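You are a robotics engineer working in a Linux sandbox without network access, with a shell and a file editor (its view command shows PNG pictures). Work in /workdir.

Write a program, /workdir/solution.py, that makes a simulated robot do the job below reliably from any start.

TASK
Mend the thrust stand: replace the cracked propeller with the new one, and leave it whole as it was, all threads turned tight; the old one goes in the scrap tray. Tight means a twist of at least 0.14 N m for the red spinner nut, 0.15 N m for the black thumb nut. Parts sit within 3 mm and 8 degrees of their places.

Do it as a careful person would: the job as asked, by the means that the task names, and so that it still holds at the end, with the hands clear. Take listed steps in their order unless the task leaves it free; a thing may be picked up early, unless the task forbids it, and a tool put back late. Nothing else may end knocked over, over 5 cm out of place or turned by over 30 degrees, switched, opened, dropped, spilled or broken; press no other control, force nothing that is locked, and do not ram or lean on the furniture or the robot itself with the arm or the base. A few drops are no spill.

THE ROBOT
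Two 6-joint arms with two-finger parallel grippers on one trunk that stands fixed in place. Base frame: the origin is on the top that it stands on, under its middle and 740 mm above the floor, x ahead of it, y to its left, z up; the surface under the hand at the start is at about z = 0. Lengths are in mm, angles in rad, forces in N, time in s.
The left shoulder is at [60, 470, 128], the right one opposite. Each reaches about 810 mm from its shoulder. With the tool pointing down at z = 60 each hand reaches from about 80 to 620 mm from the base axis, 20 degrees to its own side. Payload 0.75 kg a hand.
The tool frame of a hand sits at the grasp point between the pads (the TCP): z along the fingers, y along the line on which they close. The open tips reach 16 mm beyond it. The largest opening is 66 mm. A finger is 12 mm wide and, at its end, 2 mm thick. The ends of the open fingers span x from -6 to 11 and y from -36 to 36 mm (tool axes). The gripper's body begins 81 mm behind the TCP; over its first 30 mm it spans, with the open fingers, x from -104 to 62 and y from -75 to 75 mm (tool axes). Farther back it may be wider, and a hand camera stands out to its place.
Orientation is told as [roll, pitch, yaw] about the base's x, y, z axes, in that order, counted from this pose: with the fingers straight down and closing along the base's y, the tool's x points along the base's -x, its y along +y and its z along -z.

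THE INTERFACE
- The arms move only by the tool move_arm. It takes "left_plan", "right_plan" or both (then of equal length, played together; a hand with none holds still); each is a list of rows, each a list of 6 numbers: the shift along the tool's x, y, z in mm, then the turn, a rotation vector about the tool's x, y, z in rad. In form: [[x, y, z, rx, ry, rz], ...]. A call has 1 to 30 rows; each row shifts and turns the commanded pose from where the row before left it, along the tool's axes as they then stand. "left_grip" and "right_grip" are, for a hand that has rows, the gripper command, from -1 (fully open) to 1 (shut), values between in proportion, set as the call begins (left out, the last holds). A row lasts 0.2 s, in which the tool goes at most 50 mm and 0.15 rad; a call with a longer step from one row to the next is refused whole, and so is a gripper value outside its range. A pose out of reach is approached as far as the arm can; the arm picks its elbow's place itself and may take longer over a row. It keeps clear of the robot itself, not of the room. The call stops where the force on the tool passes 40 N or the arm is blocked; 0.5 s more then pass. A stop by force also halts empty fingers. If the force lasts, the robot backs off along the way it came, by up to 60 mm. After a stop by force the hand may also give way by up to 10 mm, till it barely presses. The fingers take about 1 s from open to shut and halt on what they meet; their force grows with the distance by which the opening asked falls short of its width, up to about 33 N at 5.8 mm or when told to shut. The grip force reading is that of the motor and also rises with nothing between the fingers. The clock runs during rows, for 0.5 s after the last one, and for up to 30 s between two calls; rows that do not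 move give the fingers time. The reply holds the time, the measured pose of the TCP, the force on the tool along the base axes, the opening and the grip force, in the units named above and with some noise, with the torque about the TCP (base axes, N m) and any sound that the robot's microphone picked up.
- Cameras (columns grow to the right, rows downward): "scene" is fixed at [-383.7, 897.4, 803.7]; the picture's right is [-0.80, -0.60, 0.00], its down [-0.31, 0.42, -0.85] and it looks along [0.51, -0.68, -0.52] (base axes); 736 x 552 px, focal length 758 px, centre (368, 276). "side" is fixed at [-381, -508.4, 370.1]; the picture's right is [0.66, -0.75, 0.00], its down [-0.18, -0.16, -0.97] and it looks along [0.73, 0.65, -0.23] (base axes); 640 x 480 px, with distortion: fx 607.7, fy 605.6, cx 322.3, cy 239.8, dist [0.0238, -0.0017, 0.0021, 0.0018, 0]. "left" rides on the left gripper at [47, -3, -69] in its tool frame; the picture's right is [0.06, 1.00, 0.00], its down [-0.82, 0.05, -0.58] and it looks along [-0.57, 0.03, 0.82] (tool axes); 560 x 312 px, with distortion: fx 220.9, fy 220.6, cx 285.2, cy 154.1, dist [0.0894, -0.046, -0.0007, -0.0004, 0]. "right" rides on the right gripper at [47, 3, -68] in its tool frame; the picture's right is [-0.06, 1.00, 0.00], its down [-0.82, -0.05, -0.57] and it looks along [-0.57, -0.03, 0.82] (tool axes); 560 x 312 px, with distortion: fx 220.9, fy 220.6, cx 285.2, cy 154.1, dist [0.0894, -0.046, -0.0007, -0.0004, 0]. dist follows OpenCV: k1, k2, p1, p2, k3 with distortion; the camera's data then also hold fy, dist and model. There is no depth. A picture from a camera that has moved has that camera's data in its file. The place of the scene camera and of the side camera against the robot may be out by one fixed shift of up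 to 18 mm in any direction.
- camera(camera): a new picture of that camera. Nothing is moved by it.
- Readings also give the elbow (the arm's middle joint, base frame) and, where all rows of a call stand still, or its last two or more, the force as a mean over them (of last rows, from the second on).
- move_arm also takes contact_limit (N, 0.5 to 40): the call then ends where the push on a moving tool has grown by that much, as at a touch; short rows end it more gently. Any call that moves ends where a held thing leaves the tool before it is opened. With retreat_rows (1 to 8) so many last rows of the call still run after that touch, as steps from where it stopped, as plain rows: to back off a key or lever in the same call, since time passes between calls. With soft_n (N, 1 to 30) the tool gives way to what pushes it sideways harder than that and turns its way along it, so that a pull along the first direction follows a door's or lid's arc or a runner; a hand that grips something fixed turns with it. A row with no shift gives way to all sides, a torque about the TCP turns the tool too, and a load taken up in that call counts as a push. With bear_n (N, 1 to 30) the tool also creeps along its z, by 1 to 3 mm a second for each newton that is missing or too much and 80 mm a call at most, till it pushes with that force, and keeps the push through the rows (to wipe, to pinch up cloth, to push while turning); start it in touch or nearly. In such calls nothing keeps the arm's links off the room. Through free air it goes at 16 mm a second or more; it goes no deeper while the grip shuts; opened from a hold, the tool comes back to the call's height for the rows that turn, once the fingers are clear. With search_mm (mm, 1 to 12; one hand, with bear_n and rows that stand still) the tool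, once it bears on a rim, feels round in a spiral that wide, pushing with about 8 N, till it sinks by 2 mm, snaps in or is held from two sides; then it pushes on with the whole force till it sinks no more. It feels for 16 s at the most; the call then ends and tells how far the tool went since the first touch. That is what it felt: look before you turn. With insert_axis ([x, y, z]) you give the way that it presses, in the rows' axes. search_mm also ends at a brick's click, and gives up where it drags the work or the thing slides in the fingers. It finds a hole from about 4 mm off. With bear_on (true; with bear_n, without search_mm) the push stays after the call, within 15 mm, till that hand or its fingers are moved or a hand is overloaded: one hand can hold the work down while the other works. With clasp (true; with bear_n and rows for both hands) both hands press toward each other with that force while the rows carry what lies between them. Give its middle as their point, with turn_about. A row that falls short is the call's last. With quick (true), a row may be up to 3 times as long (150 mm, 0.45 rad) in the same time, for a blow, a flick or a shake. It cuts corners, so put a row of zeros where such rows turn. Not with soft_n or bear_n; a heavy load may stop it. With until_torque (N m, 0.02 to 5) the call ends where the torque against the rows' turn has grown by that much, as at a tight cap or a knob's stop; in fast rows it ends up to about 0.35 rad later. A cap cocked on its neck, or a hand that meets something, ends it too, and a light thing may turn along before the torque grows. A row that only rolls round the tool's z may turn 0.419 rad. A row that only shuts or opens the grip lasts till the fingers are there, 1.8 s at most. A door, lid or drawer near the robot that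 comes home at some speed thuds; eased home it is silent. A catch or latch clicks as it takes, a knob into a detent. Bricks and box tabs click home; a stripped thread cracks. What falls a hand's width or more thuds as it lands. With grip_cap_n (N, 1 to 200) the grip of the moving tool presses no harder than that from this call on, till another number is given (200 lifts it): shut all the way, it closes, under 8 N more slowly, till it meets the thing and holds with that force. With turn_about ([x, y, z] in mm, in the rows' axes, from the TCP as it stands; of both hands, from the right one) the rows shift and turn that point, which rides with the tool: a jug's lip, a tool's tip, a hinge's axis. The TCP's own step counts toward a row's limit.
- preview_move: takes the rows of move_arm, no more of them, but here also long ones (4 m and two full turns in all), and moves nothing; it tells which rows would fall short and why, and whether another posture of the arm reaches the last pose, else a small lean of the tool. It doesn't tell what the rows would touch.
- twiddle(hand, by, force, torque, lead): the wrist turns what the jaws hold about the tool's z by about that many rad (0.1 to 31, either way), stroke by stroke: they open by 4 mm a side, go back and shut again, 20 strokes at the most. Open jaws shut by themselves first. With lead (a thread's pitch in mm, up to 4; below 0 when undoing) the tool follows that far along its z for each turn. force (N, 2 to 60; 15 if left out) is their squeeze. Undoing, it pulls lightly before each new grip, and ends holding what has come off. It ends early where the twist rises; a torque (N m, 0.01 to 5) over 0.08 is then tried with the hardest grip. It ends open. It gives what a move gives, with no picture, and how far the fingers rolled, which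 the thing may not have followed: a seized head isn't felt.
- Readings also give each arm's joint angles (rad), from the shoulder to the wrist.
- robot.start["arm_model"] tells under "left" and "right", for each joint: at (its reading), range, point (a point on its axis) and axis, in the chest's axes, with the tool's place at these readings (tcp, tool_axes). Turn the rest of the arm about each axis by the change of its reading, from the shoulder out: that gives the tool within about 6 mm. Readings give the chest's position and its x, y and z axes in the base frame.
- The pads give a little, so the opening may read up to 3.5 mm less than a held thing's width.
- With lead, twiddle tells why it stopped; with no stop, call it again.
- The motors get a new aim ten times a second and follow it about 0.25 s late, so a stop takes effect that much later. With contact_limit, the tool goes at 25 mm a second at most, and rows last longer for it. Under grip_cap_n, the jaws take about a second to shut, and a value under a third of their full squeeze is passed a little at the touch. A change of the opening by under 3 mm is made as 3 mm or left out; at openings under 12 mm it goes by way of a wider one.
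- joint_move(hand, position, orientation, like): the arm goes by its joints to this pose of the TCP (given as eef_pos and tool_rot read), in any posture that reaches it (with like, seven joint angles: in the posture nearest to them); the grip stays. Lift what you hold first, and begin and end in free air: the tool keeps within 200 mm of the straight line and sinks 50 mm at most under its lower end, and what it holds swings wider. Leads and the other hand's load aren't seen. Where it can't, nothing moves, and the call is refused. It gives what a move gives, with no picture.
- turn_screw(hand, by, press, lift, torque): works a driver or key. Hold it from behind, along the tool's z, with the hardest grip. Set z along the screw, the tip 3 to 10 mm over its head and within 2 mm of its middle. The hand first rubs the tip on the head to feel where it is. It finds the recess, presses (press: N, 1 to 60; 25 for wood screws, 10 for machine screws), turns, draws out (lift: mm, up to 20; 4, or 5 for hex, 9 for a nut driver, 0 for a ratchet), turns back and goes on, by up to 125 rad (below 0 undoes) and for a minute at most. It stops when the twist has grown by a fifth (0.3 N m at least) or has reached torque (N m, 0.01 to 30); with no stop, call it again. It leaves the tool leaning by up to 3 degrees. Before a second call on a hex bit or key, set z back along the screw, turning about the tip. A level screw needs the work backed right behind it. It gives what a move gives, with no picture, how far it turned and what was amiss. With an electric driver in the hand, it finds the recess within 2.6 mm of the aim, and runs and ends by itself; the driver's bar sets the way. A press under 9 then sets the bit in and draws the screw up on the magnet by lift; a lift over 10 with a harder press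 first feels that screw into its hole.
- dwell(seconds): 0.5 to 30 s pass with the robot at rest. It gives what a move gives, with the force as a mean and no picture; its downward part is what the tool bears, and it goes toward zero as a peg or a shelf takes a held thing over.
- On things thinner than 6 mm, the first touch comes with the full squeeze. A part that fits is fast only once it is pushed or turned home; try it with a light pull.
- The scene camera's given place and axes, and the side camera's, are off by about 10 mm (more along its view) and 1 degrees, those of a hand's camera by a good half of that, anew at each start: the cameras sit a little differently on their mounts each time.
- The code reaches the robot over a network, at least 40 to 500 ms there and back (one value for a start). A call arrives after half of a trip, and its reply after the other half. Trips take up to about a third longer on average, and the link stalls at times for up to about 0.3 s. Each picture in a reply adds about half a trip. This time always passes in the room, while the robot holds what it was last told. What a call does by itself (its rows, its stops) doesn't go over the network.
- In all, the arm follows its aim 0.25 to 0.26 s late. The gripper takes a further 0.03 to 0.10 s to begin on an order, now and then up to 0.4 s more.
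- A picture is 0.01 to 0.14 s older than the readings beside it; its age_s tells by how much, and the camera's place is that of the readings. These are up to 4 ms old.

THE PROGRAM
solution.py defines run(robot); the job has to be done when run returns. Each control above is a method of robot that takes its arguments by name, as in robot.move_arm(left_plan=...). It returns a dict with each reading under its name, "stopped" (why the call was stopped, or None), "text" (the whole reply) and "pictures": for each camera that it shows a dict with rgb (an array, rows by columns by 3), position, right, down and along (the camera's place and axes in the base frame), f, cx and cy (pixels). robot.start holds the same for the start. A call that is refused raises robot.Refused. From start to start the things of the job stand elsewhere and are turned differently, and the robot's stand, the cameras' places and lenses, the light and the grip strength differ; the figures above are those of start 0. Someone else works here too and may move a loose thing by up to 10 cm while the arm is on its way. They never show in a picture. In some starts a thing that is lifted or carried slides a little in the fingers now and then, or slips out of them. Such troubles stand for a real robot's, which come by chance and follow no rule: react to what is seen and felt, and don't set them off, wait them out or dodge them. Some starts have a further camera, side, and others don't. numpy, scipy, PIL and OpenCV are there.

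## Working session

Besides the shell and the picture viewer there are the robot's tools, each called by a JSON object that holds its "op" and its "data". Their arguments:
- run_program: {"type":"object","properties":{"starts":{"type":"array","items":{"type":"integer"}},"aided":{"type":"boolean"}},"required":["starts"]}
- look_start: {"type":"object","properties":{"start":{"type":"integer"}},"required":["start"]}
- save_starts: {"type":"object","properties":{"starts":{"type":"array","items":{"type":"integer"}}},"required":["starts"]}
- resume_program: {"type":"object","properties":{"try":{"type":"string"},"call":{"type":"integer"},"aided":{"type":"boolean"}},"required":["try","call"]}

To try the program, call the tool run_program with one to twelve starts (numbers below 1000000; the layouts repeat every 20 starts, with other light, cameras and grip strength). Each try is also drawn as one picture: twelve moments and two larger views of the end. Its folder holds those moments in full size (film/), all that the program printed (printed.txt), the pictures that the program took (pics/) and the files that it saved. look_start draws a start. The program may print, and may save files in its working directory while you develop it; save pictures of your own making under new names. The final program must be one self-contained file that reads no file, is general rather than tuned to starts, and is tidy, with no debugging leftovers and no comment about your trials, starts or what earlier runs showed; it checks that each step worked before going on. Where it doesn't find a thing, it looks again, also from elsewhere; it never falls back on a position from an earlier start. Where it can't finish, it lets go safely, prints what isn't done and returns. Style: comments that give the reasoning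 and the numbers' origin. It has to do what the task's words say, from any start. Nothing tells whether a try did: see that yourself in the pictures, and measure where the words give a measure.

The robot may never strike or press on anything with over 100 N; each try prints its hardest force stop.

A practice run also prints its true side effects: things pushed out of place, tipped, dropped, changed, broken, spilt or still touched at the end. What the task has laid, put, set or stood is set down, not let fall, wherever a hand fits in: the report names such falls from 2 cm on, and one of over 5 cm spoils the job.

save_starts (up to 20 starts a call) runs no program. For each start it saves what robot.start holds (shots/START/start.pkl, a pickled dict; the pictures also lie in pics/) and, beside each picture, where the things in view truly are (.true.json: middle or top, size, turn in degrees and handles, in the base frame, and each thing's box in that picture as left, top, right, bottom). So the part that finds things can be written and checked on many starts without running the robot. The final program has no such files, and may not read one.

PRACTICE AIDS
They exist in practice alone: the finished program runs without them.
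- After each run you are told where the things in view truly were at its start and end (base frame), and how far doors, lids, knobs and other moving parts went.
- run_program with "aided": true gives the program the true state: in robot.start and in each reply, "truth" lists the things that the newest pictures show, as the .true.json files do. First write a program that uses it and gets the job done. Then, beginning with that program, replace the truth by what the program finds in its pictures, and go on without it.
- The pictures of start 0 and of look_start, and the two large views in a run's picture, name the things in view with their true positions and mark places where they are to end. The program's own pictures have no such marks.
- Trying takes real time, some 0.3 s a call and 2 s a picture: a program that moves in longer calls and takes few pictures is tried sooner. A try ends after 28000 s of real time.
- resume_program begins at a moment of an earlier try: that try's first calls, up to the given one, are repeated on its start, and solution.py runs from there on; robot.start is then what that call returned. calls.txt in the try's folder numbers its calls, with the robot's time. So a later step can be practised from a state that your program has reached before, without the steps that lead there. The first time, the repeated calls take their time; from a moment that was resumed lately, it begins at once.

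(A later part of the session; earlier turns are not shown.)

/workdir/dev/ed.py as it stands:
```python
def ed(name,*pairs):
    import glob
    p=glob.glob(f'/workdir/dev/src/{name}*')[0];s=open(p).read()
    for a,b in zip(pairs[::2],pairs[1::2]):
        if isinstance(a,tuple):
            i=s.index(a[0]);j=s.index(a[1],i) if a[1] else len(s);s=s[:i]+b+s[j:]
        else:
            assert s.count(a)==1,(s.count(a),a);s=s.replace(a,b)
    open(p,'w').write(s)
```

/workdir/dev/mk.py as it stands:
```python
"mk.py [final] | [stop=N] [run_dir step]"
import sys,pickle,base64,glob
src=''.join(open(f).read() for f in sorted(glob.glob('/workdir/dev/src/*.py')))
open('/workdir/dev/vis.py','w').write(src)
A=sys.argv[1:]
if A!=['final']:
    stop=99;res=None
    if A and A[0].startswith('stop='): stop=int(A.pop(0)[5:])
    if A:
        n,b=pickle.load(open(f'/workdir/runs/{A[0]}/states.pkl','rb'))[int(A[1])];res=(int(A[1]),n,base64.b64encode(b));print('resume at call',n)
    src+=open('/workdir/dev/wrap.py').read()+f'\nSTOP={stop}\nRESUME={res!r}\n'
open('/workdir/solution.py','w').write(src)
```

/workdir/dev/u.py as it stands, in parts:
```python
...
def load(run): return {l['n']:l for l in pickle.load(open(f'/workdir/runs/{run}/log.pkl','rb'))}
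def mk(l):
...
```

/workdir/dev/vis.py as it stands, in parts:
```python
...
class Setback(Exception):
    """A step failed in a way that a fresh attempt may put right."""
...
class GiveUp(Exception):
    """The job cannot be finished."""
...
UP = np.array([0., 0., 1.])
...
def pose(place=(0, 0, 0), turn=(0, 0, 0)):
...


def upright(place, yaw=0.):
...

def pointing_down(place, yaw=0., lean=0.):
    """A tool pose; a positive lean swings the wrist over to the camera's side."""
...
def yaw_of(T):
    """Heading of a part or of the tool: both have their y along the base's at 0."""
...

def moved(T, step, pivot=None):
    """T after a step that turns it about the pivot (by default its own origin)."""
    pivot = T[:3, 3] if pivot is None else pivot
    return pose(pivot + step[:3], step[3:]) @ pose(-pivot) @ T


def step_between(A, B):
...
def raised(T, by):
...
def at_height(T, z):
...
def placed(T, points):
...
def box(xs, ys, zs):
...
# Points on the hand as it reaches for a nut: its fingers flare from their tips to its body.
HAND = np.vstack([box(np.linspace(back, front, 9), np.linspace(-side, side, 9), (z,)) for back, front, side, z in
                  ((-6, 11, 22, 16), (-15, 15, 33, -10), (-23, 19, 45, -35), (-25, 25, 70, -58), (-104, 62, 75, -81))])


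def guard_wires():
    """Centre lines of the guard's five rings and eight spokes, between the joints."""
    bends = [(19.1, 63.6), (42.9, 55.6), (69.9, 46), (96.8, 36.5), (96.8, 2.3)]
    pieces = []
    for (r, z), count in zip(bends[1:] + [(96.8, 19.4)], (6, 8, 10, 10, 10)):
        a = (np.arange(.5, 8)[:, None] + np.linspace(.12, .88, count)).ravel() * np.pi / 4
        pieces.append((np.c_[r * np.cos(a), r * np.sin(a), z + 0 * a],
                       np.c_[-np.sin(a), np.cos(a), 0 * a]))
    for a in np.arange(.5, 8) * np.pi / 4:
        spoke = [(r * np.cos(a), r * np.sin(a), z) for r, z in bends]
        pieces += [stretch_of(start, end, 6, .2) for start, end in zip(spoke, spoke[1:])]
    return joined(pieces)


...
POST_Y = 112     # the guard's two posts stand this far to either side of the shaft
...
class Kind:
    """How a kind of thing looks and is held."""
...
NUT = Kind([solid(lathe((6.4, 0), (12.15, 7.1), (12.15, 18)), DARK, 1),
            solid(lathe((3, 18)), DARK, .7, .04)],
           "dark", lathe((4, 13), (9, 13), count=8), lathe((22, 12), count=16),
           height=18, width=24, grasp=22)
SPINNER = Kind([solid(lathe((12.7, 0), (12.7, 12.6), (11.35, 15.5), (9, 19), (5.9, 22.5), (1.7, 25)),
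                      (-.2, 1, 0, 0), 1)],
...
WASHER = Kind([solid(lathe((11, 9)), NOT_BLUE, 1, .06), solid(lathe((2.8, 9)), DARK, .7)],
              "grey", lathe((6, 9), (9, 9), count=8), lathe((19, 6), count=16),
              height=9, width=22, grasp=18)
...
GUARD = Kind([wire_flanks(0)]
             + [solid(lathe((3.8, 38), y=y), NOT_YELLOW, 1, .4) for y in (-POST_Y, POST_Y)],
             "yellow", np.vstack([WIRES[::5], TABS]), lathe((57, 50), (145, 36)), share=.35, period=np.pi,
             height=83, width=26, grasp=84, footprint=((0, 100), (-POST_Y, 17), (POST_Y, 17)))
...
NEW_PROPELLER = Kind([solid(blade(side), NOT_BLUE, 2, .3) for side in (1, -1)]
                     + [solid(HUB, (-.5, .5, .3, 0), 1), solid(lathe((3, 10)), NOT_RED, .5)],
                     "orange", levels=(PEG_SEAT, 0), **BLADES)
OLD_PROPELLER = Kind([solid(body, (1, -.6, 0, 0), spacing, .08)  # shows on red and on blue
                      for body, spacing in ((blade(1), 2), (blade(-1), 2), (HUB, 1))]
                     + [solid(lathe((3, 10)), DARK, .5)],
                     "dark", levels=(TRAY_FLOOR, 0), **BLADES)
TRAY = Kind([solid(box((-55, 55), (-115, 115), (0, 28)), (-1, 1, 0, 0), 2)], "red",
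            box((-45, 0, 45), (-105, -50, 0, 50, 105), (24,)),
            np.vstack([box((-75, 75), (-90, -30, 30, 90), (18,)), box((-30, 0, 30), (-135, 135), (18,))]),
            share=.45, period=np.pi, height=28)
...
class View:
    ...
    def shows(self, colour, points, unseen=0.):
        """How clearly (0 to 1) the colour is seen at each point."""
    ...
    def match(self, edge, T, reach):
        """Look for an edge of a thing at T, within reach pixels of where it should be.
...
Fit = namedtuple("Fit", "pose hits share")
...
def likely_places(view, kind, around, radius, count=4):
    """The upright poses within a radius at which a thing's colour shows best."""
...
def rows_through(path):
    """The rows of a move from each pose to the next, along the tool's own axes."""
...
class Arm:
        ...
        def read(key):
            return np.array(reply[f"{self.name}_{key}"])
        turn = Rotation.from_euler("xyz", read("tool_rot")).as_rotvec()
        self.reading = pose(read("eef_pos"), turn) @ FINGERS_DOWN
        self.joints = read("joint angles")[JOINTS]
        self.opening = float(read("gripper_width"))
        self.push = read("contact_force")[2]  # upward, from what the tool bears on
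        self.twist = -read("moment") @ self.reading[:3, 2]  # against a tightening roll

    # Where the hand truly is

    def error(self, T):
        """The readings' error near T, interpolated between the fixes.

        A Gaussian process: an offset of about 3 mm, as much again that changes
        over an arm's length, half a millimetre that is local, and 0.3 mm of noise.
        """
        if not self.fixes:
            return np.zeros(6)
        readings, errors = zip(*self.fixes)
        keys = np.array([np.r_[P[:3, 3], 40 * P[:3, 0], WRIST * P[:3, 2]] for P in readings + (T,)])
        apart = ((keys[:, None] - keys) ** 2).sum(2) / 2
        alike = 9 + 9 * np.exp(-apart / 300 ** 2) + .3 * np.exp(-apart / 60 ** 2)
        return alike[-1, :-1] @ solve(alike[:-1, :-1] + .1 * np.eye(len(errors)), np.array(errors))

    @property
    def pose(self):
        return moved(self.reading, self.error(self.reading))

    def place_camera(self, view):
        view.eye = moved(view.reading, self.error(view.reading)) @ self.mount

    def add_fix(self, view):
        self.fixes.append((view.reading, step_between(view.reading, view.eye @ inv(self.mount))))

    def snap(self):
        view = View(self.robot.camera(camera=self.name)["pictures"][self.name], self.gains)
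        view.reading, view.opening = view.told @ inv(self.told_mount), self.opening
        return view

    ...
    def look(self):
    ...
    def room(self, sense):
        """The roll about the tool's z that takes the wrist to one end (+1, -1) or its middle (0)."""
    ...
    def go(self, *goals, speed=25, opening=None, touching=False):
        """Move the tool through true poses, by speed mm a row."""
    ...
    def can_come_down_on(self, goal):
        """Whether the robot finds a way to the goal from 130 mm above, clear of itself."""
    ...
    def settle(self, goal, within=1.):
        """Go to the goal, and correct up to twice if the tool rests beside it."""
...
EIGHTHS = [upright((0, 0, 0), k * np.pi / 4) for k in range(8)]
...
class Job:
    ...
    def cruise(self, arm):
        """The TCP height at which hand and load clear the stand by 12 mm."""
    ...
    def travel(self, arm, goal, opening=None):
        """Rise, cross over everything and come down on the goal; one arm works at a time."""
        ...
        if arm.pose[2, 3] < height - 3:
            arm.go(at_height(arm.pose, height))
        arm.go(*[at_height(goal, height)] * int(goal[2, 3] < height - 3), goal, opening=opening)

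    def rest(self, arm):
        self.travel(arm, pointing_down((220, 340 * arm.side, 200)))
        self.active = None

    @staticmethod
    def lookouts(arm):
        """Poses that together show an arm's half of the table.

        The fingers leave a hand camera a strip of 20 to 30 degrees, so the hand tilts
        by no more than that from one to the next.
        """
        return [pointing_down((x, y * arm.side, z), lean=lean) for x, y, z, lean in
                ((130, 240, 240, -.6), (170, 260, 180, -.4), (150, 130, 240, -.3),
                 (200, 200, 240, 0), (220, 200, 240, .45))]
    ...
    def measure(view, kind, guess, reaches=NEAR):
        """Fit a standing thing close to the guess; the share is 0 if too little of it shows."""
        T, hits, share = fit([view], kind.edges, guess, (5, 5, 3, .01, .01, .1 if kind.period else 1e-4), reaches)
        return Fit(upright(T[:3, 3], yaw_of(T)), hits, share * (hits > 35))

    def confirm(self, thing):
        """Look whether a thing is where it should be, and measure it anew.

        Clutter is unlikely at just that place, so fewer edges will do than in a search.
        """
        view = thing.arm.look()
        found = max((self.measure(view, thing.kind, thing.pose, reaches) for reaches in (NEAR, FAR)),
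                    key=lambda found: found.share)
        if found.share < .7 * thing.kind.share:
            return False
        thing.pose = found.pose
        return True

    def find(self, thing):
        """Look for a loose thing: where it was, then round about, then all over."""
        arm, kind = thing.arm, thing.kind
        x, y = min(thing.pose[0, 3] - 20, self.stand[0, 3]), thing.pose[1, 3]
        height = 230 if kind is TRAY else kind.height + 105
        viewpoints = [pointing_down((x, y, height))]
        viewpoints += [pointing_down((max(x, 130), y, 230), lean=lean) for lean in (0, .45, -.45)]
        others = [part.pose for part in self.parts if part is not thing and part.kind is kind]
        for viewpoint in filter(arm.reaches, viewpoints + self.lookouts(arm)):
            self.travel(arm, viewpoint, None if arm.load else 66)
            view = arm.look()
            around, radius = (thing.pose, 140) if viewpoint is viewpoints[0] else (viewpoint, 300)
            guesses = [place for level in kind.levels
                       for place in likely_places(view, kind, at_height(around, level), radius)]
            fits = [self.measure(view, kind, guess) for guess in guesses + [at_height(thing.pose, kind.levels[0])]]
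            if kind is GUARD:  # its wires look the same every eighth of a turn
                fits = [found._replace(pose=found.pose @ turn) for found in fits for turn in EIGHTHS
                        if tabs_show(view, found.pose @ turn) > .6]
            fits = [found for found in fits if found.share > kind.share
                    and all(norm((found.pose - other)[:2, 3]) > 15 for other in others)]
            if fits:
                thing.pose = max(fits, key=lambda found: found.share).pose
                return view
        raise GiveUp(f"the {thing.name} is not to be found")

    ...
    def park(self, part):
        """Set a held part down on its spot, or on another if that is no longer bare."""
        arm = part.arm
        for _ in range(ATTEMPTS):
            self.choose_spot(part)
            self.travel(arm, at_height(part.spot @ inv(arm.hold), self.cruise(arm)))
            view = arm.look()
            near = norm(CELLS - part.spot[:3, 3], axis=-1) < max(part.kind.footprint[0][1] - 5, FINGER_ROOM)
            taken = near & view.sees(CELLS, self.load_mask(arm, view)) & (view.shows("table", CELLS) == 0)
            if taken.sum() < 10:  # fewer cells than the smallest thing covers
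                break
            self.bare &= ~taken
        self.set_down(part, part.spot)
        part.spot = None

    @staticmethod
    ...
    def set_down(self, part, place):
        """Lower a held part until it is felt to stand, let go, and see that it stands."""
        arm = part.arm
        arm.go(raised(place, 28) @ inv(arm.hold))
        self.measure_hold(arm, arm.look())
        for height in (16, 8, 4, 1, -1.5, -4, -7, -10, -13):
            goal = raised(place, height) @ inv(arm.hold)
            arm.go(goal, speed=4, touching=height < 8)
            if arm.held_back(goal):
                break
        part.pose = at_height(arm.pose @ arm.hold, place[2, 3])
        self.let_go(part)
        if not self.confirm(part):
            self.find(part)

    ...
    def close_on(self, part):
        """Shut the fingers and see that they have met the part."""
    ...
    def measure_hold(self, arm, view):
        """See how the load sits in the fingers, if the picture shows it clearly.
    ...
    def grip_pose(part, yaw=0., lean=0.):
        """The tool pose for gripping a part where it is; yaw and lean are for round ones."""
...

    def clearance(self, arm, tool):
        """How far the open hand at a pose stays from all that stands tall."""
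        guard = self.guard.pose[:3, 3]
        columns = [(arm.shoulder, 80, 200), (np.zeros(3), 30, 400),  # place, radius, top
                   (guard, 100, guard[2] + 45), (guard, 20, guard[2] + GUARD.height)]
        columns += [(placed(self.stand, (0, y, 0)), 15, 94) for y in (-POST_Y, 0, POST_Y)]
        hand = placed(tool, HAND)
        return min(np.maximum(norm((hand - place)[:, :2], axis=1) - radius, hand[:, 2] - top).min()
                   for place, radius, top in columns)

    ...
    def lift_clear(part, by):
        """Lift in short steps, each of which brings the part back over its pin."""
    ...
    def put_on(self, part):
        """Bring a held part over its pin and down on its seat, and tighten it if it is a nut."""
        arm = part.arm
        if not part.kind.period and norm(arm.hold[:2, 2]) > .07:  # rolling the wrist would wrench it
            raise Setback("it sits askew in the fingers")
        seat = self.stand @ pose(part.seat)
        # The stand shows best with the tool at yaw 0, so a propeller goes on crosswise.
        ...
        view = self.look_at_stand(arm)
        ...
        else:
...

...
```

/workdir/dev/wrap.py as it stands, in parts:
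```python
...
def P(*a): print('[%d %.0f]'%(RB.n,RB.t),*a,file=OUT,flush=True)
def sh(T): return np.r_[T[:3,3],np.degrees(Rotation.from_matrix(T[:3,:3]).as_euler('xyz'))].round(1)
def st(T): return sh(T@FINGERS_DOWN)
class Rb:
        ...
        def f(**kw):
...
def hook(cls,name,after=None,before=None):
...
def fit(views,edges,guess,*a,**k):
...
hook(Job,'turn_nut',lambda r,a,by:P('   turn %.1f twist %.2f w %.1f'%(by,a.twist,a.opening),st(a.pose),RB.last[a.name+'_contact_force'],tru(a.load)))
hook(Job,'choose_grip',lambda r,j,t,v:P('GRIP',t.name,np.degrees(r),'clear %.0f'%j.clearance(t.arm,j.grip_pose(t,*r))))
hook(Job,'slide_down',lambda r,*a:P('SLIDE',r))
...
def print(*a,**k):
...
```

```bash
cd /workdir/dev; cp -r src src_v6; python - <<'EOF'
from ed import ed
ed('b_',
('HAND = np.vstack','\n\n\ndef guard_wires'),
'''HAND = np.vstack([box(np.linspace(back, front, 9), np.linspace(-side, side, 9), (z,))
                  for back, front, side, z in ((-6, 11, 22, 16), (-11, 13, 28, 3), (-15, 15, 33, -10),
                                               (-23, 19, 45, -35), (-25, 25, 70, -58), (-104, 62, 75, -81))])''',
'''SPINNER = Kind(''','''# A thumb nut that is knocked or dropped may come to rest on the rims of collar and knurl.
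TIPPED = pose((-8, 0, 5), (0, np.arctan2(7.1, 12.15 - 6.4), 0))
SPINNER = Kind(''')
ed('a_','''def moved(T, step''','''def tilt_of(T):
    """Angle between the z axis and the vertical, or the tool's z for a hold."""
    return np.arctan2(norm(T[:2, 2]), abs(T[2, 2]))


def moved(T, step''')
ed('d_','''    # Where the hand truly is
''','''    @property
    def holds_askew(self):
        """Whether a round load sits so crooked that rolling the wrist would wrench it."""
        return not self.load.kind.period and tilt_of(self.hold) > .07

    # Where the hand truly is
''')
ed('e_',
('        """Fit a standing thing close','\n    def confirm'),
'''        """Fit a resting thing close to the guess; the share is 0 if too little of it shows."""
        turn = .1 if kind.period else .3 if tilt_of(guess) > .1 else 1e-4
        T, hits, share = fit([view], kind.edges, guess, (5, 5, 3, .01, .01, turn), reaches)
        return Fit(moved(guess, step_between(guess, T) * (1, 1, 1, 0, 0, 1)), hits, share * (hits > 35))
''',
'''            fits = [self.measure(view, kind, guess) for guess in guesses + [at_height(thing.pose, kind.levels[0])]]
''','''            guesses.append(upright((*thing.pose[:2, 3], kind.levels[0]), yaw_of(thing.pose)))
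            fits = [self.measure(view, kind, guess) for guess in guesses]
            if kind is NUT:
                fits += [self.measure(view, kind, guess @ turn @ TIPPED) for guess in guesses for turn in EIGHTHS]
''',
'''        self.set_down(part, part.spot)
        part.spot = None
''','''        if arm.holds_askew:  # to stand it upright the hand must lean, toward a side with room
            tool = self.roomiest(part, view, [part.spot @ turn @ inv(arm.hold) for turn in EIGHTHS])
            self.travel(arm, at_height(tool, self.cruise(arm)))
            part.spot = tool @ arm.hold
        self.set_down(part, part.spot)
        part.spot = None
''',
'''        part.pose = at_height(arm.pose @ arm.hold, place[2, 3])
''','''        part.pose = moved(place, step_between(place, arm.pose @ arm.hold) * (1, 1, 0, 0, 0, 1))
''',
('    def clearance(self','    @staticmethod\n    def lift_clear'),
'''    def clearance(self, part, tool):
        """How far the open hand, at a pose by a loose part, stays from everything else."""
        guard = self.guard.pose[:3, 3]
        columns = [(part.arm.shoulder, 80, 200), (np.zeros(3), 30, 400),  # place, radius, top
                   (guard, 100, guard[2] + 45), (guard, 20, guard[2] + GUARD.height)]
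        columns += [(placed(self.stand, (0, y, 0)), 15, 94) for y in (-POST_Y, 0, POST_Y)]
        columns += [(other.pose[:3, 3], 15, other.kind.height + 5) for other in self.parts
                    if not (other is part or other.mounted or other.kind.period)]
        hand = placed(tool, HAND)
        return min(np.maximum(norm((hand - place)[:, :2], axis=1) - radius, hand[:, 2] - top).min()
                   for place, radius, top in columns)

    def roomiest(self, part, view, tools):
        """Of these tool poses, the least turned one with room for the hand and its fingertips."""
        def cost(tool):
            tips = placed(tool, box((0, 8), (-28, -22, 22, 28), (16,))) * (1, 1, 0)
            cramped = max(4 - self.clearance(part, tool), 0)
            return .15 * abs(yaw_of(tool)) + tilt_of(tool) + cramped / 10 - view.shows("table", tips).mean()

        for tool in sorted(tools, key=cost):
            # The outlines of the hand and of the columns are together some 10 mm too wide.
            if self.clearance(part, tool) > -10 and part.arm.can_come_down_on(tool):
                return tool
        raise GiveUp(f"the hand has no room at the {part.name}")

    def choose_grip(self, part, view):
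        """The tool's pose for taking a loose part, in the part's frame."""
        yaw, tilt = yaw_of(part.pose), tilt_of(part.pose)
        if part.kind.period:  # its shape leaves no choice
            return inv(part.pose) @ self.grip_pose(part)
        if tilt > .1:  # the hand leans by half of that now, and by the other half to stand it up
            ways = [(yaw, -tilt / 2), (yaw + np.pi, tilt / 2)]
        else:
            ways = [(k * np.pi / 8, lean) for k in range(-4, 5) for lean in (0, -.35, .35)]
        return inv(part.pose) @ self.roomiest(part, view, [self.grip_pose(part, *way) for way in ways])

    def pick_up(self, part):
        """Take a loose part, looking again on the way down in case it has been moved."""
        arm = part.arm
        grip = self.choose_grip(part, self.find(part))
        self.travel(arm, raised(part.pose @ grip, 60), part.opening)
        for height in (32, 14):
            arm.go(raised(part.pose @ grip, height), speed=8)
            if not self.confirm(part):
                raise Setback("it is no longer where it was seen")
        arm.go(raised(part.pose @ grip, 6), speed=4)
        arm.settle(part.pose @ grip)
        self.close_on(part)
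        self.lift_clear(part, 20)
        self.measure_hold(arm, arm.look())

''',
'''        if not part.kind.period and norm(arm.hold[:2, 2]) > .07:  # rolling the wrist would wrench it
''','''        if arm.holds_askew:
''')
s=open('wrap.py').read()
s=s.replace("""hook(Job,'choose_grip',lambda r,j,t,v:P('GRIP',t.name,np.degrees(r),'clear %.0f'%j.clearance(t.arm,j.grip_pose(t,*r))))""","""hook(Job,'roomiest',lambda r,j,t,v,ts:P('GRIP',t.name,st(r),'clear %.0f'%j.clearance(t,r),[round(j.clearance(t,x)) for x in ts] if len(ts)<9 else ''))""")
open('wrap.py','w').write(s)
EOF
python mk.py; export OMP_NUM_THREADS=1 OPENBLAS_NUM_THREADS=1; cat > tip.py <<'EOF'
from u import *
import glob,re
def test(v,around):
    t=time.time();g=likely_places(v,NUT,around,140)+[around]
    a=max((Job.measure(v,NUT,x) for x in g),key=lambda f:f.share)
    b=max((Job.measure(v,NUT,x@k@TIPPED) for x in g for k in EIGHTHS),key=lambda f:f.share)
    return a,b,time.time()-t
if __name__=='__main__':
  rows=[]
  for d in sorted(glob.glob('/workdir/runs/03[79]_*')):
    run=d.split('/')[-1];L=load(run)
    for l in open(d+'/dbg.txt'):
        m=re.match(r'\[(\d+) \d+\] found \w+ thumb nut \[(.*)\]',l)
        if m:
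            p=[float(x) for x in m.group(2).split()];a,b,t=test(mk(L[int(m.group(1))]),upright((p[0],p[1],0)))
            rows.append((a.share-b.share,run[-3:],m.group(1),'up %.2f/%.0f tip %.2f/%.0f'%(a.share,a.hits,b.share,b.hits),sh(b.pose).round(),round(t,1)))
  rows.sort(key=lambda r:r[0]);print(len(rows))
  for r in rows[:14]+rows[-1:]: print(*r[1:])
EOF
python tip.py
```

```text
55
163 604 up 0.62/77 tip 0.96/132 [ 90. 124.   6.   0.  51. -14.] 0.5
163 589 up 0.62/77 tip 0.96/131 [ 90. 124.   6.   0.  51. -11.] 0.5
163 619 up 0.61/76 tip 0.93/128 [ 90. 124.   6.   0.  51. -13.] 0.5
163 634 up 0.62/78 tip 0.93/128 [ 90. 124.   6.  -0.  51. -12.] 0.5
163 574 up 0.65/82 tip 0.95/131 [ 90. 124.   5.  -0.  51. -12.] 0.5
149 735 up 0.93/67 tip 0.75/57 [ 134. -303.    5.    0.   51.  179.] 0.4
149 637 up 0.97/121 tip 0.71/89 [158. 102.   6.   0.  51. 179.] 0.5
140 581 up 0.96/120 tip 0.70/87 [ 181.  314.    4.    0.   51. -180.] 0.5
141 654 up 0.98/122 tip 0.71/89 [ 223. -250.    5.    0.   51. -180.] 0.5
159 654 up 0.96/120 tip 0.69/87 [ 219. -150.    4.    0.   51. -178.] 0.5
143 554 up 0.98/122 tip 0.70/88 [114. 127.   6.   0.  51. 178.] 0.4
153 599 up 0.96/120 tip 0.69/86 [163. 101.   3.   0.  51. 179.] 0.5
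153 685 up 0.98/122 tip 0.71/88 [ 200. -302.    6.    0.   51. -176.] 0.5
157 566 up 0.97/122 tip 0.70/87 [215. 104.   5.   0.  51. 179.] 0.5
159 569 up 0.97/122 tip 0.65/81 [204. 148.   4.   0.  51. 179.] 0.5
```

```bash
cd /workdir/dev; python mk.py stop=11 039_start163 10
```

```text
resume at call 565
```

{"op": "resume_program", "data": {"try": "039_start163", "call": 565, "aided": true}}

```text
start 163: the program ran to its end; ended at 815 s after 6 calls; force stops 0; side effects: none; picture: runs/040_start163/film.png
truly, at the start (base frame, mm): new propeller middle [265.0, -225.0, 23.0], turned -86.0 degrees; propeller washer middle [265.0, 50.0, 65.0], turned -90.0 degrees; yellow wire guard middle [265.0, 50.0, 77.0], turned -90.0 degrees; red spinner nut middle [265.0, 50.0, 82.0], turned -90.0 degrees; black thumb nut middle [265.0, 162.0, 83.0], turned -90.0 degrees; black thumb nut middle [265.0, -62.0, 83.0], turned -90.0 degrees; cracked propeller middle [265.0, 50.0, 55.0], turned -90.0 degrees; scrap top [171.0, 278.0, 4.0], turned 39.0 degrees; scrap tray middle [171.0, 278.0, 14.0], turned 39.0 degrees; thrust stand leaflet middle [587.0, 156.0, 133.0], turned -96.0 degrees
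truly, at the end (base frame, mm): new propeller middle [265.0, 50.0, 55.0], turned -90.0 degrees; propeller washer middle [265.0, 50.0, 65.0], turned -87.0 degrees; yellow wire guard middle [264.0, 51.0, 77.0], turned -90.0 degrees; red spinner nut middle [265.0, 50.0, 82.0], turned -4.0 degrees; black thumb nut middle [99.0, 126.0, 11.0], turned 17.0 degrees; black thumb nut middle [160.0, -100.0, 9.0], turned -115.0 degrees; cracked propeller middle [169.0, 272.0, 9.0], turned -141.0 degrees; scrap top [171.0, 278.0, 4.0], turned 39.0 degrees; scrap tray middle [171.0, 278.0, 14.0], turned 39.0 degrees; bench power supply middle [350.0, -470.0, 45.0], turned -90.0 degrees; thrust stand leaflet middle [587.0, 156.0, 133.0], turned -96.0 degrees
Stopped: the hand has no room at the left thumb nut
Not done: put the left thumb nut on; put the right thumb nut on
end 571 814.7 real 20
```

```bash
cd /workdir/runs/040_start163; grep -v measure dbg.txt | cut -c1-420
```

```text
[565 0] ######## step 10 left thumb nut
[565 0] == pick_up left thumb nut
[566 808]       go l [ 81.1 127.  123.    0.    0.    0. ] e [ 2.3 -0.9  1.8] [-0.4 -0.9 -0.2] F [-0.1, -0.7, 2.2] w 66.0 
[567 808] found left thumb nut [ 89.7 130.3   5.3   0.   51.  -15.9] TRUE [99.0, 126.0] foot -7.0 yaw 17.0 tilt 52
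[568 808]    !! ['left hand would fall short: row 1, 2 (row 1: joint 6 at its end (1 is at the shoulder); short by 16.0 mm and 1.1 rad; another posture of the arm reaches the last pose)'] None
[568 808] PRINT Stopped: the hand has no room at the left thumb nut
[568 808] PRINT Not done: put the left thumb nut on; put the right thumb nut on
[570 812]       go l [ 84.6 126.2 153.   -0.5  -1.2  -0.2] e [ 0.9  1.5 -0.7] [ 0.1 -0.4  0.1] F [1.5, 0.3, -1.4] w 40.0 
[571 815]       go l [220. 340. 200.   0.   0.   0.] e [-1.5  1.2 -0.5] [-0.9  0.4 -0.2] F [-0.3, -0.4, -1.0] w 40.0 
```

```bash
cd /workdir/dev; export OMP_NUM_THREADS=1 OPENBLAS_NUM_THREADS=1; cat > st.py <<'EOF'
from u import *
import io,vis
KINDS=dict(NUT=NUT,SPINNER=SPINNER,WASHER=WASHER,GUARD=GUARD,NEW=NEW_PROPELLER,OLD=OLD_PROPELLER,TRAY=TRAY,Job=Job,Arm=Arm,Thing=Thing,robot=None)
class Un(pickle.Unpickler):
    def persistent_load(s,k): return KINDS[k]
def state(run,step): return Un(io.BytesIO(pickle.load(open(f'/workdir/runs/{run}/states.pkl','rb'))[step][1])).load()
EOF
python - <<'EOF'
from st import *
j=state('039_start163',10);p=j.nuts[1];p.pose=upright((89.7,130.3,5.3),-.277)@pose(turn=(0,.89,0))
for y,l in((-.277,0),(-.277,-.15),(-.277,-.3),(-.277,-.445),(2.86,.445),(2.86,.3)): print(y,l,round(j.clearance(p,j.grip_pose(p,y,l)),1),placed(j.grip_pose(p,y,l),HAND)[:,2].min().round(1))
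j=state('039_start163',7);p=j.washer;p.pose=upright((120.8,103.4,2.3))
print([(k*22.5,round(j.clearance(p,j.grip_pose(p,k*np.pi/8)),1)) for k in range(-4,5)])
EOF
```

```text
-0.277 0 23.6 7.6
-0.277 -0.15 7.9 7.6
-0.277 -0.3 -9.6 7.7
-0.277 -0.445 -27.7 7.9
2.86 0.445 -9.6 5.8
2.86 0.3 2.8 6.2
[(-90.0, np.float64(-7.3)), (-67.5, np.float64(0.3)), (-45.0, np.float64(2.8)), (-22.5, np.float64(-0.8)), (0.0, np.float64(-6.1)), (22.5, np.float64(-7.6)), (45.0, np.float64(-9.0)), (67.5, np.float64(-8.5)), (90.0, np.float64(-9.2))]
```

```bash
cd /workdir/dev; grep -h GRIP ../runs/036_*/dbg.txt | cut -c1-100; python - <<'EOF'
from ed import ed
ed('e_',
'''            # The outlines of the hand and of the columns are together some 10 mm too wide.
            if self.clearance(part, tool) > -10 and''','''            # The outlines of the hand and of the columns are together some 5 mm too wide.
            if self.clearance(part, tool) > -5 and''',
'''        if tilt > .1:  # the hand leans by half of that now, and by the other half to stand it up
            ways = [(yaw, -tilt / 2), (yaw + np.pi, tilt / 2)]
''','''        if tilt > .1:  # the hand leans by a share of that now, and by the rest to stand it up
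            ways = [way for lean in (tilt / 3, tilt / 2) for way in ((yaw, -lean), (yaw + np.pi, lean))]
''')
ed('d_','''        plan = rows_through([self.command, raised(target, 130), target])
''','''        unwound = self.command @ pose(turn=self.room(0) * UP)  # from here the wrist can roll either way
        plan = rows_through([self.command, unwound, raised(target, 130), target])
''')
EOF
python mk.py stop=11 039_start163 10
```

```text
[566 814] GRIP left thumb nut [-22.5  -20.05] clear 22
[597 848] GRIP left thumb nut [0. 0.] clear 8
[686 982] GRIP right thumb nut [0. 0.] clear 9
resume at call 565
```

{"op": "resume_program", "data": {"try": "039_start163", "call": 565, "aided": true}}

```text
start 163: the program ran to its end; ended at 978 s after 122 calls; force stops 0; side effects: none; picture: runs/041_start163/film.png
truly, at the start (base frame, mm): new propeller middle [265.0, -225.0, 23.0], turned -86.0 degrees; propeller washer middle [265.0, 50.0, 65.0], turned -90.0 degrees; yellow wire guard middle [265.0, 50.0, 77.0], turned -90.0 degrees; red spinner nut middle [265.0, 50.0, 82.0], turned -90.0 degrees; black thumb nut middle [265.0, 162.0, 83.0], turned -90.0 degrees; black thumb nut middle [265.0, -62.0, 83.0], turned -90.0 degrees; cracked propeller middle [265.0, 50.0, 55.0], turned -90.0 degrees; scrap top [171.0, 278.0, 4.0], turned 39.0 degrees; scrap tray middle [171.0, 278.0, 14.0], turned 39.0 degrees; thrust stand leaflet middle [587.0, 156.0, 133.0], turned -96.0 degrees
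truly, at the end (base frame, mm): new propeller middle [265.0, 50.0, 55.0], turned -90.0 degrees; propeller washer middle [265.0, 50.0, 65.0], turned -87.0 degrees; yellow wire guard middle [264.0, 51.0, 77.0], turned -90.0 degrees; red spinner nut middle [265.0, 50.0, 82.0], turned -4.0 degrees; black thumb nut middle [265.0, 162.0, 83.0], turned -100.0 degrees; black thumb nut middle [160.0, -100.0, 9.0], turned -115.0 degrees; cracked propeller middle [169.0, 272.0, 9.0], turned -141.0 degrees; scrap top [171.0, 278.0, 4.0], turned 39.0 degrees; scrap tray middle [171.0, 278.0, 14.0], turned 39.0 degrees; bench power supply middle [350.0, -470.0, 45.0], turned -90.0 degrees; thrust stand leaflet middle [587.0, 156.0, 133.0], turned -96.0 degrees
left thumb nut: it sits askew in the fingers
end 687 978.2 real 407
```

```bash
cd /workdir/runs/041_start163; grep -E "GRIP|found|confirm|closed|hold|spot|!!" dbg.txt | head -18 | cut -c1-200
```

```text
[567 808] found left thumb nut [ 89.9 130.7   5.2  -0.   51.  -19. ] TRUE [99.0, 126.0] foot -7.0 yaw 17.0 tilt 52
[568 808]    !! ['every row is in reach'] None
[568 808] GRIP left thumb nut [102.5 126.4  24.7   0.  -17.  161. ] clear 3 [-9, 3, -28, -10]
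[572 817]    confirm left thumb nut True TRUE [99.0, 126.0] foot -7.0 yaw 17.0 tilt 52
[574 818]    confirm left thumb nut True TRUE [99.0, 126.0] foot -7.0 yaw 17.0 tilt 52
[579 824]    closed left thumb nut 21.3 33.1 [ -7.4   0.   22.3   0.  -33.9   0. ] TRUE [98.0, 124.0] foot -7.0 yaw 18.0 tilt 52
[583 828]    hold left thumb nut [ -5.9   0.1  22.2  -0.  -34.1   0. ] hits 46 share 0.49 world [-176.1   73.7   28.2    0.4  -51.2  163.7] TRUE [98.0, 125.0] foot 13.0 yaw 18.0 tilt 52
[583 828] spot left thumb nut [125. 125.]
[588 835]    !! ['every row is in reach'] None
[588 835] GRIP left thumb nut [125.1 132.6  21.7   0.   34.1  90. ] clear 16 [-51, -19, 16, 42, 20, 4, -27, -51]
[591 841]    hold left thumb nut [ -5.9   0.1  22.    0.1 -34.4   0. ] hits 53 share 0.65 world [-142.6   73.4   29.9    0.1   -0.    88.9] TRUE [120.0, 124.0] foot 30.0 yaw -69.0 tilt 1
[601 852]    confirm left thumb nut True TRUE [124.0, 124.0] foot 0.0 yaw -67.0 tilt 0
[604 858] found left thumb nut [121.4 125.1   0.5   0.    0.   90.5] TRUE [124.0, 124.0] foot 0.0 yaw -67.0 tilt 0
[605 858]    !! ['every row is in reach'] None
[605 858] GRIP left thumb nut [121.4 125.1  22.5   0.    0.    0. ] clear 18 
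[608 862]    confirm left thumb nut True TRUE [124.0, 124.0] foot 0.0 yaw -67.0 tilt 0
[610 863]    confirm left thumb nut True TRUE [124.0, 124.0] foot 0.0 yaw -67.0 tilt 0
[615 869]    closed left thumb nut 21.1 33.0 [ 0.   0.  22.  -0.1 -0.2 -0. ] TRUE [124.0, 124.0] foot 0.0 yaw -67.0 tilt 0
```

View /workdir/runs/041_start163/film.png

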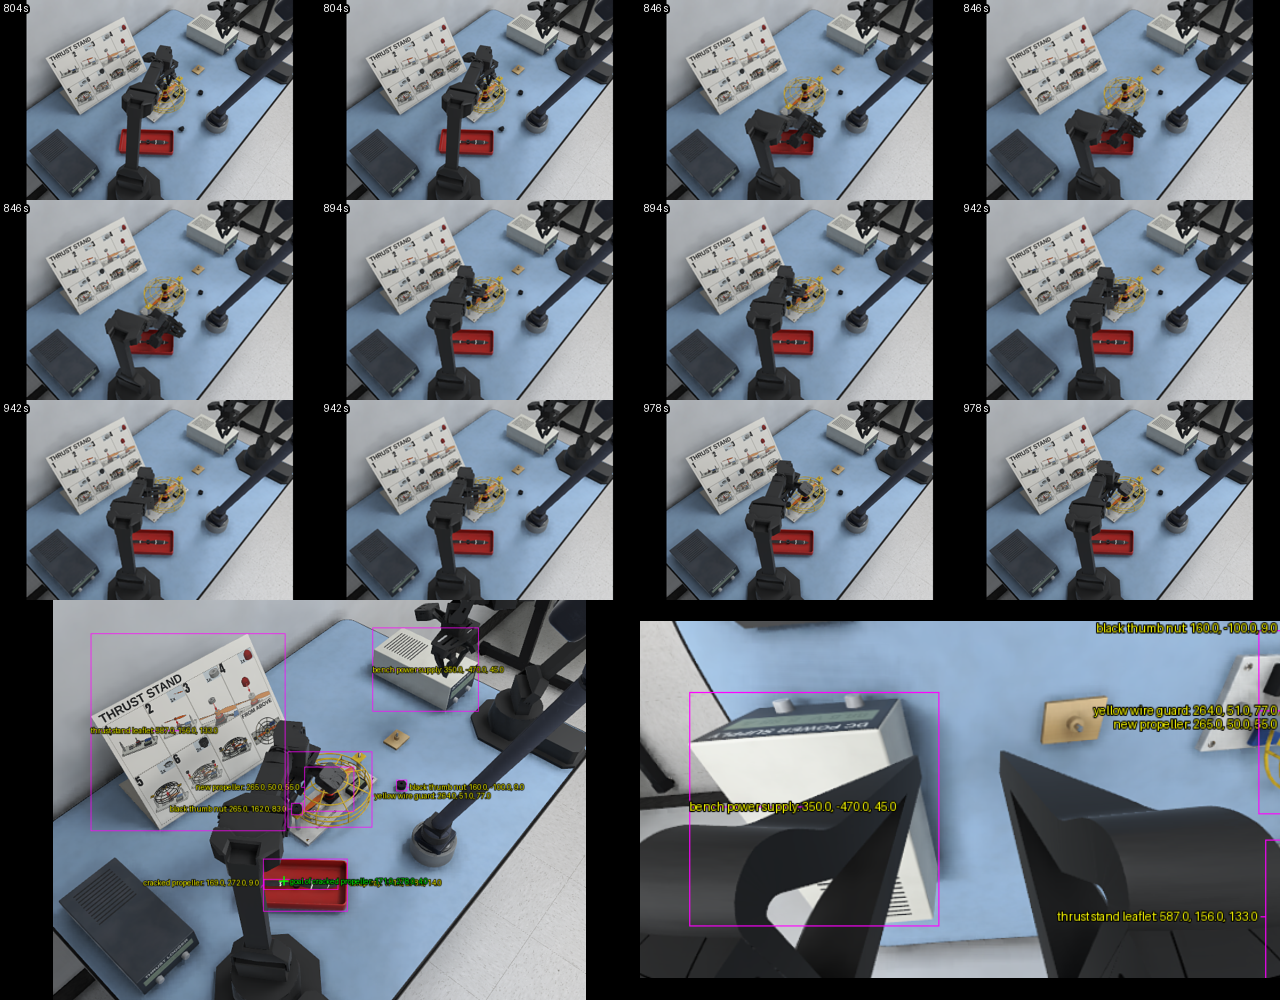

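```bash
cd /workdir/dev; python - <<'EOF'
from ed import ed
ed('e_',
'''            tool = self.roomiest(part, view, [part.spot @ turn @ inv(arm.hold) for turn in EIGHTHS])
''','''            tool = next(self.with_room(part, view, [part.spot @ turn @ inv(arm.hold) for turn in EIGHTHS]),
                        pointing_down(placed(part.spot, part.kind.grasp * UP)))
''',
'''    def roomiest(self, part, view, tools):
        """Of these tool poses, the least turned one with room for the hand and its fingertips."""
''','''    def with_room(self, part, view, tools):
        """Those of the tool poses at which the hand has room; the freest and least turned first."""
''',
'''                return tool
        raise GiveUp(f"the hand has no room at the {part.name}")
''','''                yield tool
''',
'''        return inv(part.pose) @ self.roomiest(part, view, [self.grip_pose(part, *way) for way in ways])
''','''        tool = next(self.with_room(part, view, [self.grip_pose(part, *way) for way in ways]), None)
        if tool is None:
            raise GiveUp(f"the {part.name} lies where the hand cannot get at it")
        return inv(part.pose) @ tool
''')
s=open('wrap.py').read()
i=s.index("hook(Job,'roomiest'");j=s.index('\n',i)
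s=s[:i]+"hook(Job,'choose_grip',lambda r,j,t,v:P('GRIP',t.name,st(t.pose@r),'clear %.0f'%j.clearance(t,t.pose@r)))"+s[j:]
open('wrap.py','w').write(s)
EOF
python mk.py stop=8 039_start163 7
```

```text
resume at call 399
```

{"op": "resume_program", "data": {"try": "039_start163", "call": 399}}

```text
start 163: the program ran to its end; ended at 637 s after 44 calls; force stops 0; side effects: none; picture: runs/042_start163/film.png
truly, at the start (base frame, mm): new propeller middle [265.0, -225.0, 23.0], turned -86.0 degrees; propeller washer middle [265.0, 50.0, 65.0], turned -90.0 degrees; yellow wire guard middle [265.0, 50.0, 77.0], turned -90.0 degrees; red spinner nut middle [265.0, 50.0, 82.0], turned -90.0 degrees; black thumb nut middle [265.0, 162.0, 83.0], turned -90.0 degrees; black thumb nut middle [265.0, -62.0, 83.0], turned -90.0 degrees; cracked propeller middle [265.0, 50.0, 55.0], turned -90.0 degrees; scrap top [171.0, 278.0, 4.0], turned 39.0 degrees; scrap tray middle [171.0, 278.0, 14.0], turned 39.0 degrees; thrust stand leaflet middle [587.0, 156.0, 133.0], turned -96.0 degrees
truly, at the end (base frame, mm): new propeller middle [265.0, 50.0, 55.0], turned -90.0 degrees; propeller washer middle [265.0, 50.0, 65.0], turned -42.0 degrees; yellow wire guard middle [390.0, 242.0, 41.0], turned -91.0 degrees; red spinner nut middle [151.0, 85.0, 13.0], turned -2.0 degrees; black thumb nut middle [103.0, 127.0, 9.0], turned -1.0 degrees; black thumb nut middle [160.0, -100.0, 9.0], turned -115.0 degrees; cracked propeller middle [169.0, 272.0, 9.0], turned -141.0 degrees; scrap top [171.0, 278.0, 4.0], turned 39.0 degrees; bench power supply middle [350.0, -470.0, 45.0], turned -90.0 degrees; scrap tray middle [171.0, 278.0, 14.0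], turned 39.0 degrees; thrust stand leaflet middle [587.0, 156.0, 133.0], turned -96.0 degrees
washer: it is no longer where it was seen
end 443 637.1 real 87
```

```bash
cd /workdir/runs/042_start163; grep -E "GRIP|found|confirm|closed|PRINT" dbg.txt | head -18 | cut -c1-200
```

```text
[403 595] found washer [162.8 147.8   1.3   0.    0.    0.3] 
[404 595] GRIP washer [162.8 147.8  19.3   0.    0.   -0. ] clear 6
[407 598]    confirm washer False 
[407 598] PRINT washer: it is no longer where it was seen
[411 602] found washer [121.  103.1   2.    0.    0.    0.3] 
[412 602] GRIP washer [121.  103.1  20.    0.    0.  -45. ] clear 3
[416 608]    confirm washer True 
[418 610]    confirm washer True 
[421 614]    closed washer 20.8 33.0 [ 0.1  0.  18.2  0.1 -0.   0. ] 
```

```bash
cd /workdir/dev; rm -rf src_v7; cp -r src src_v7; python mk.py; tail -2 ../solution.py
```

```text
STOP=99
RESUME=None
```

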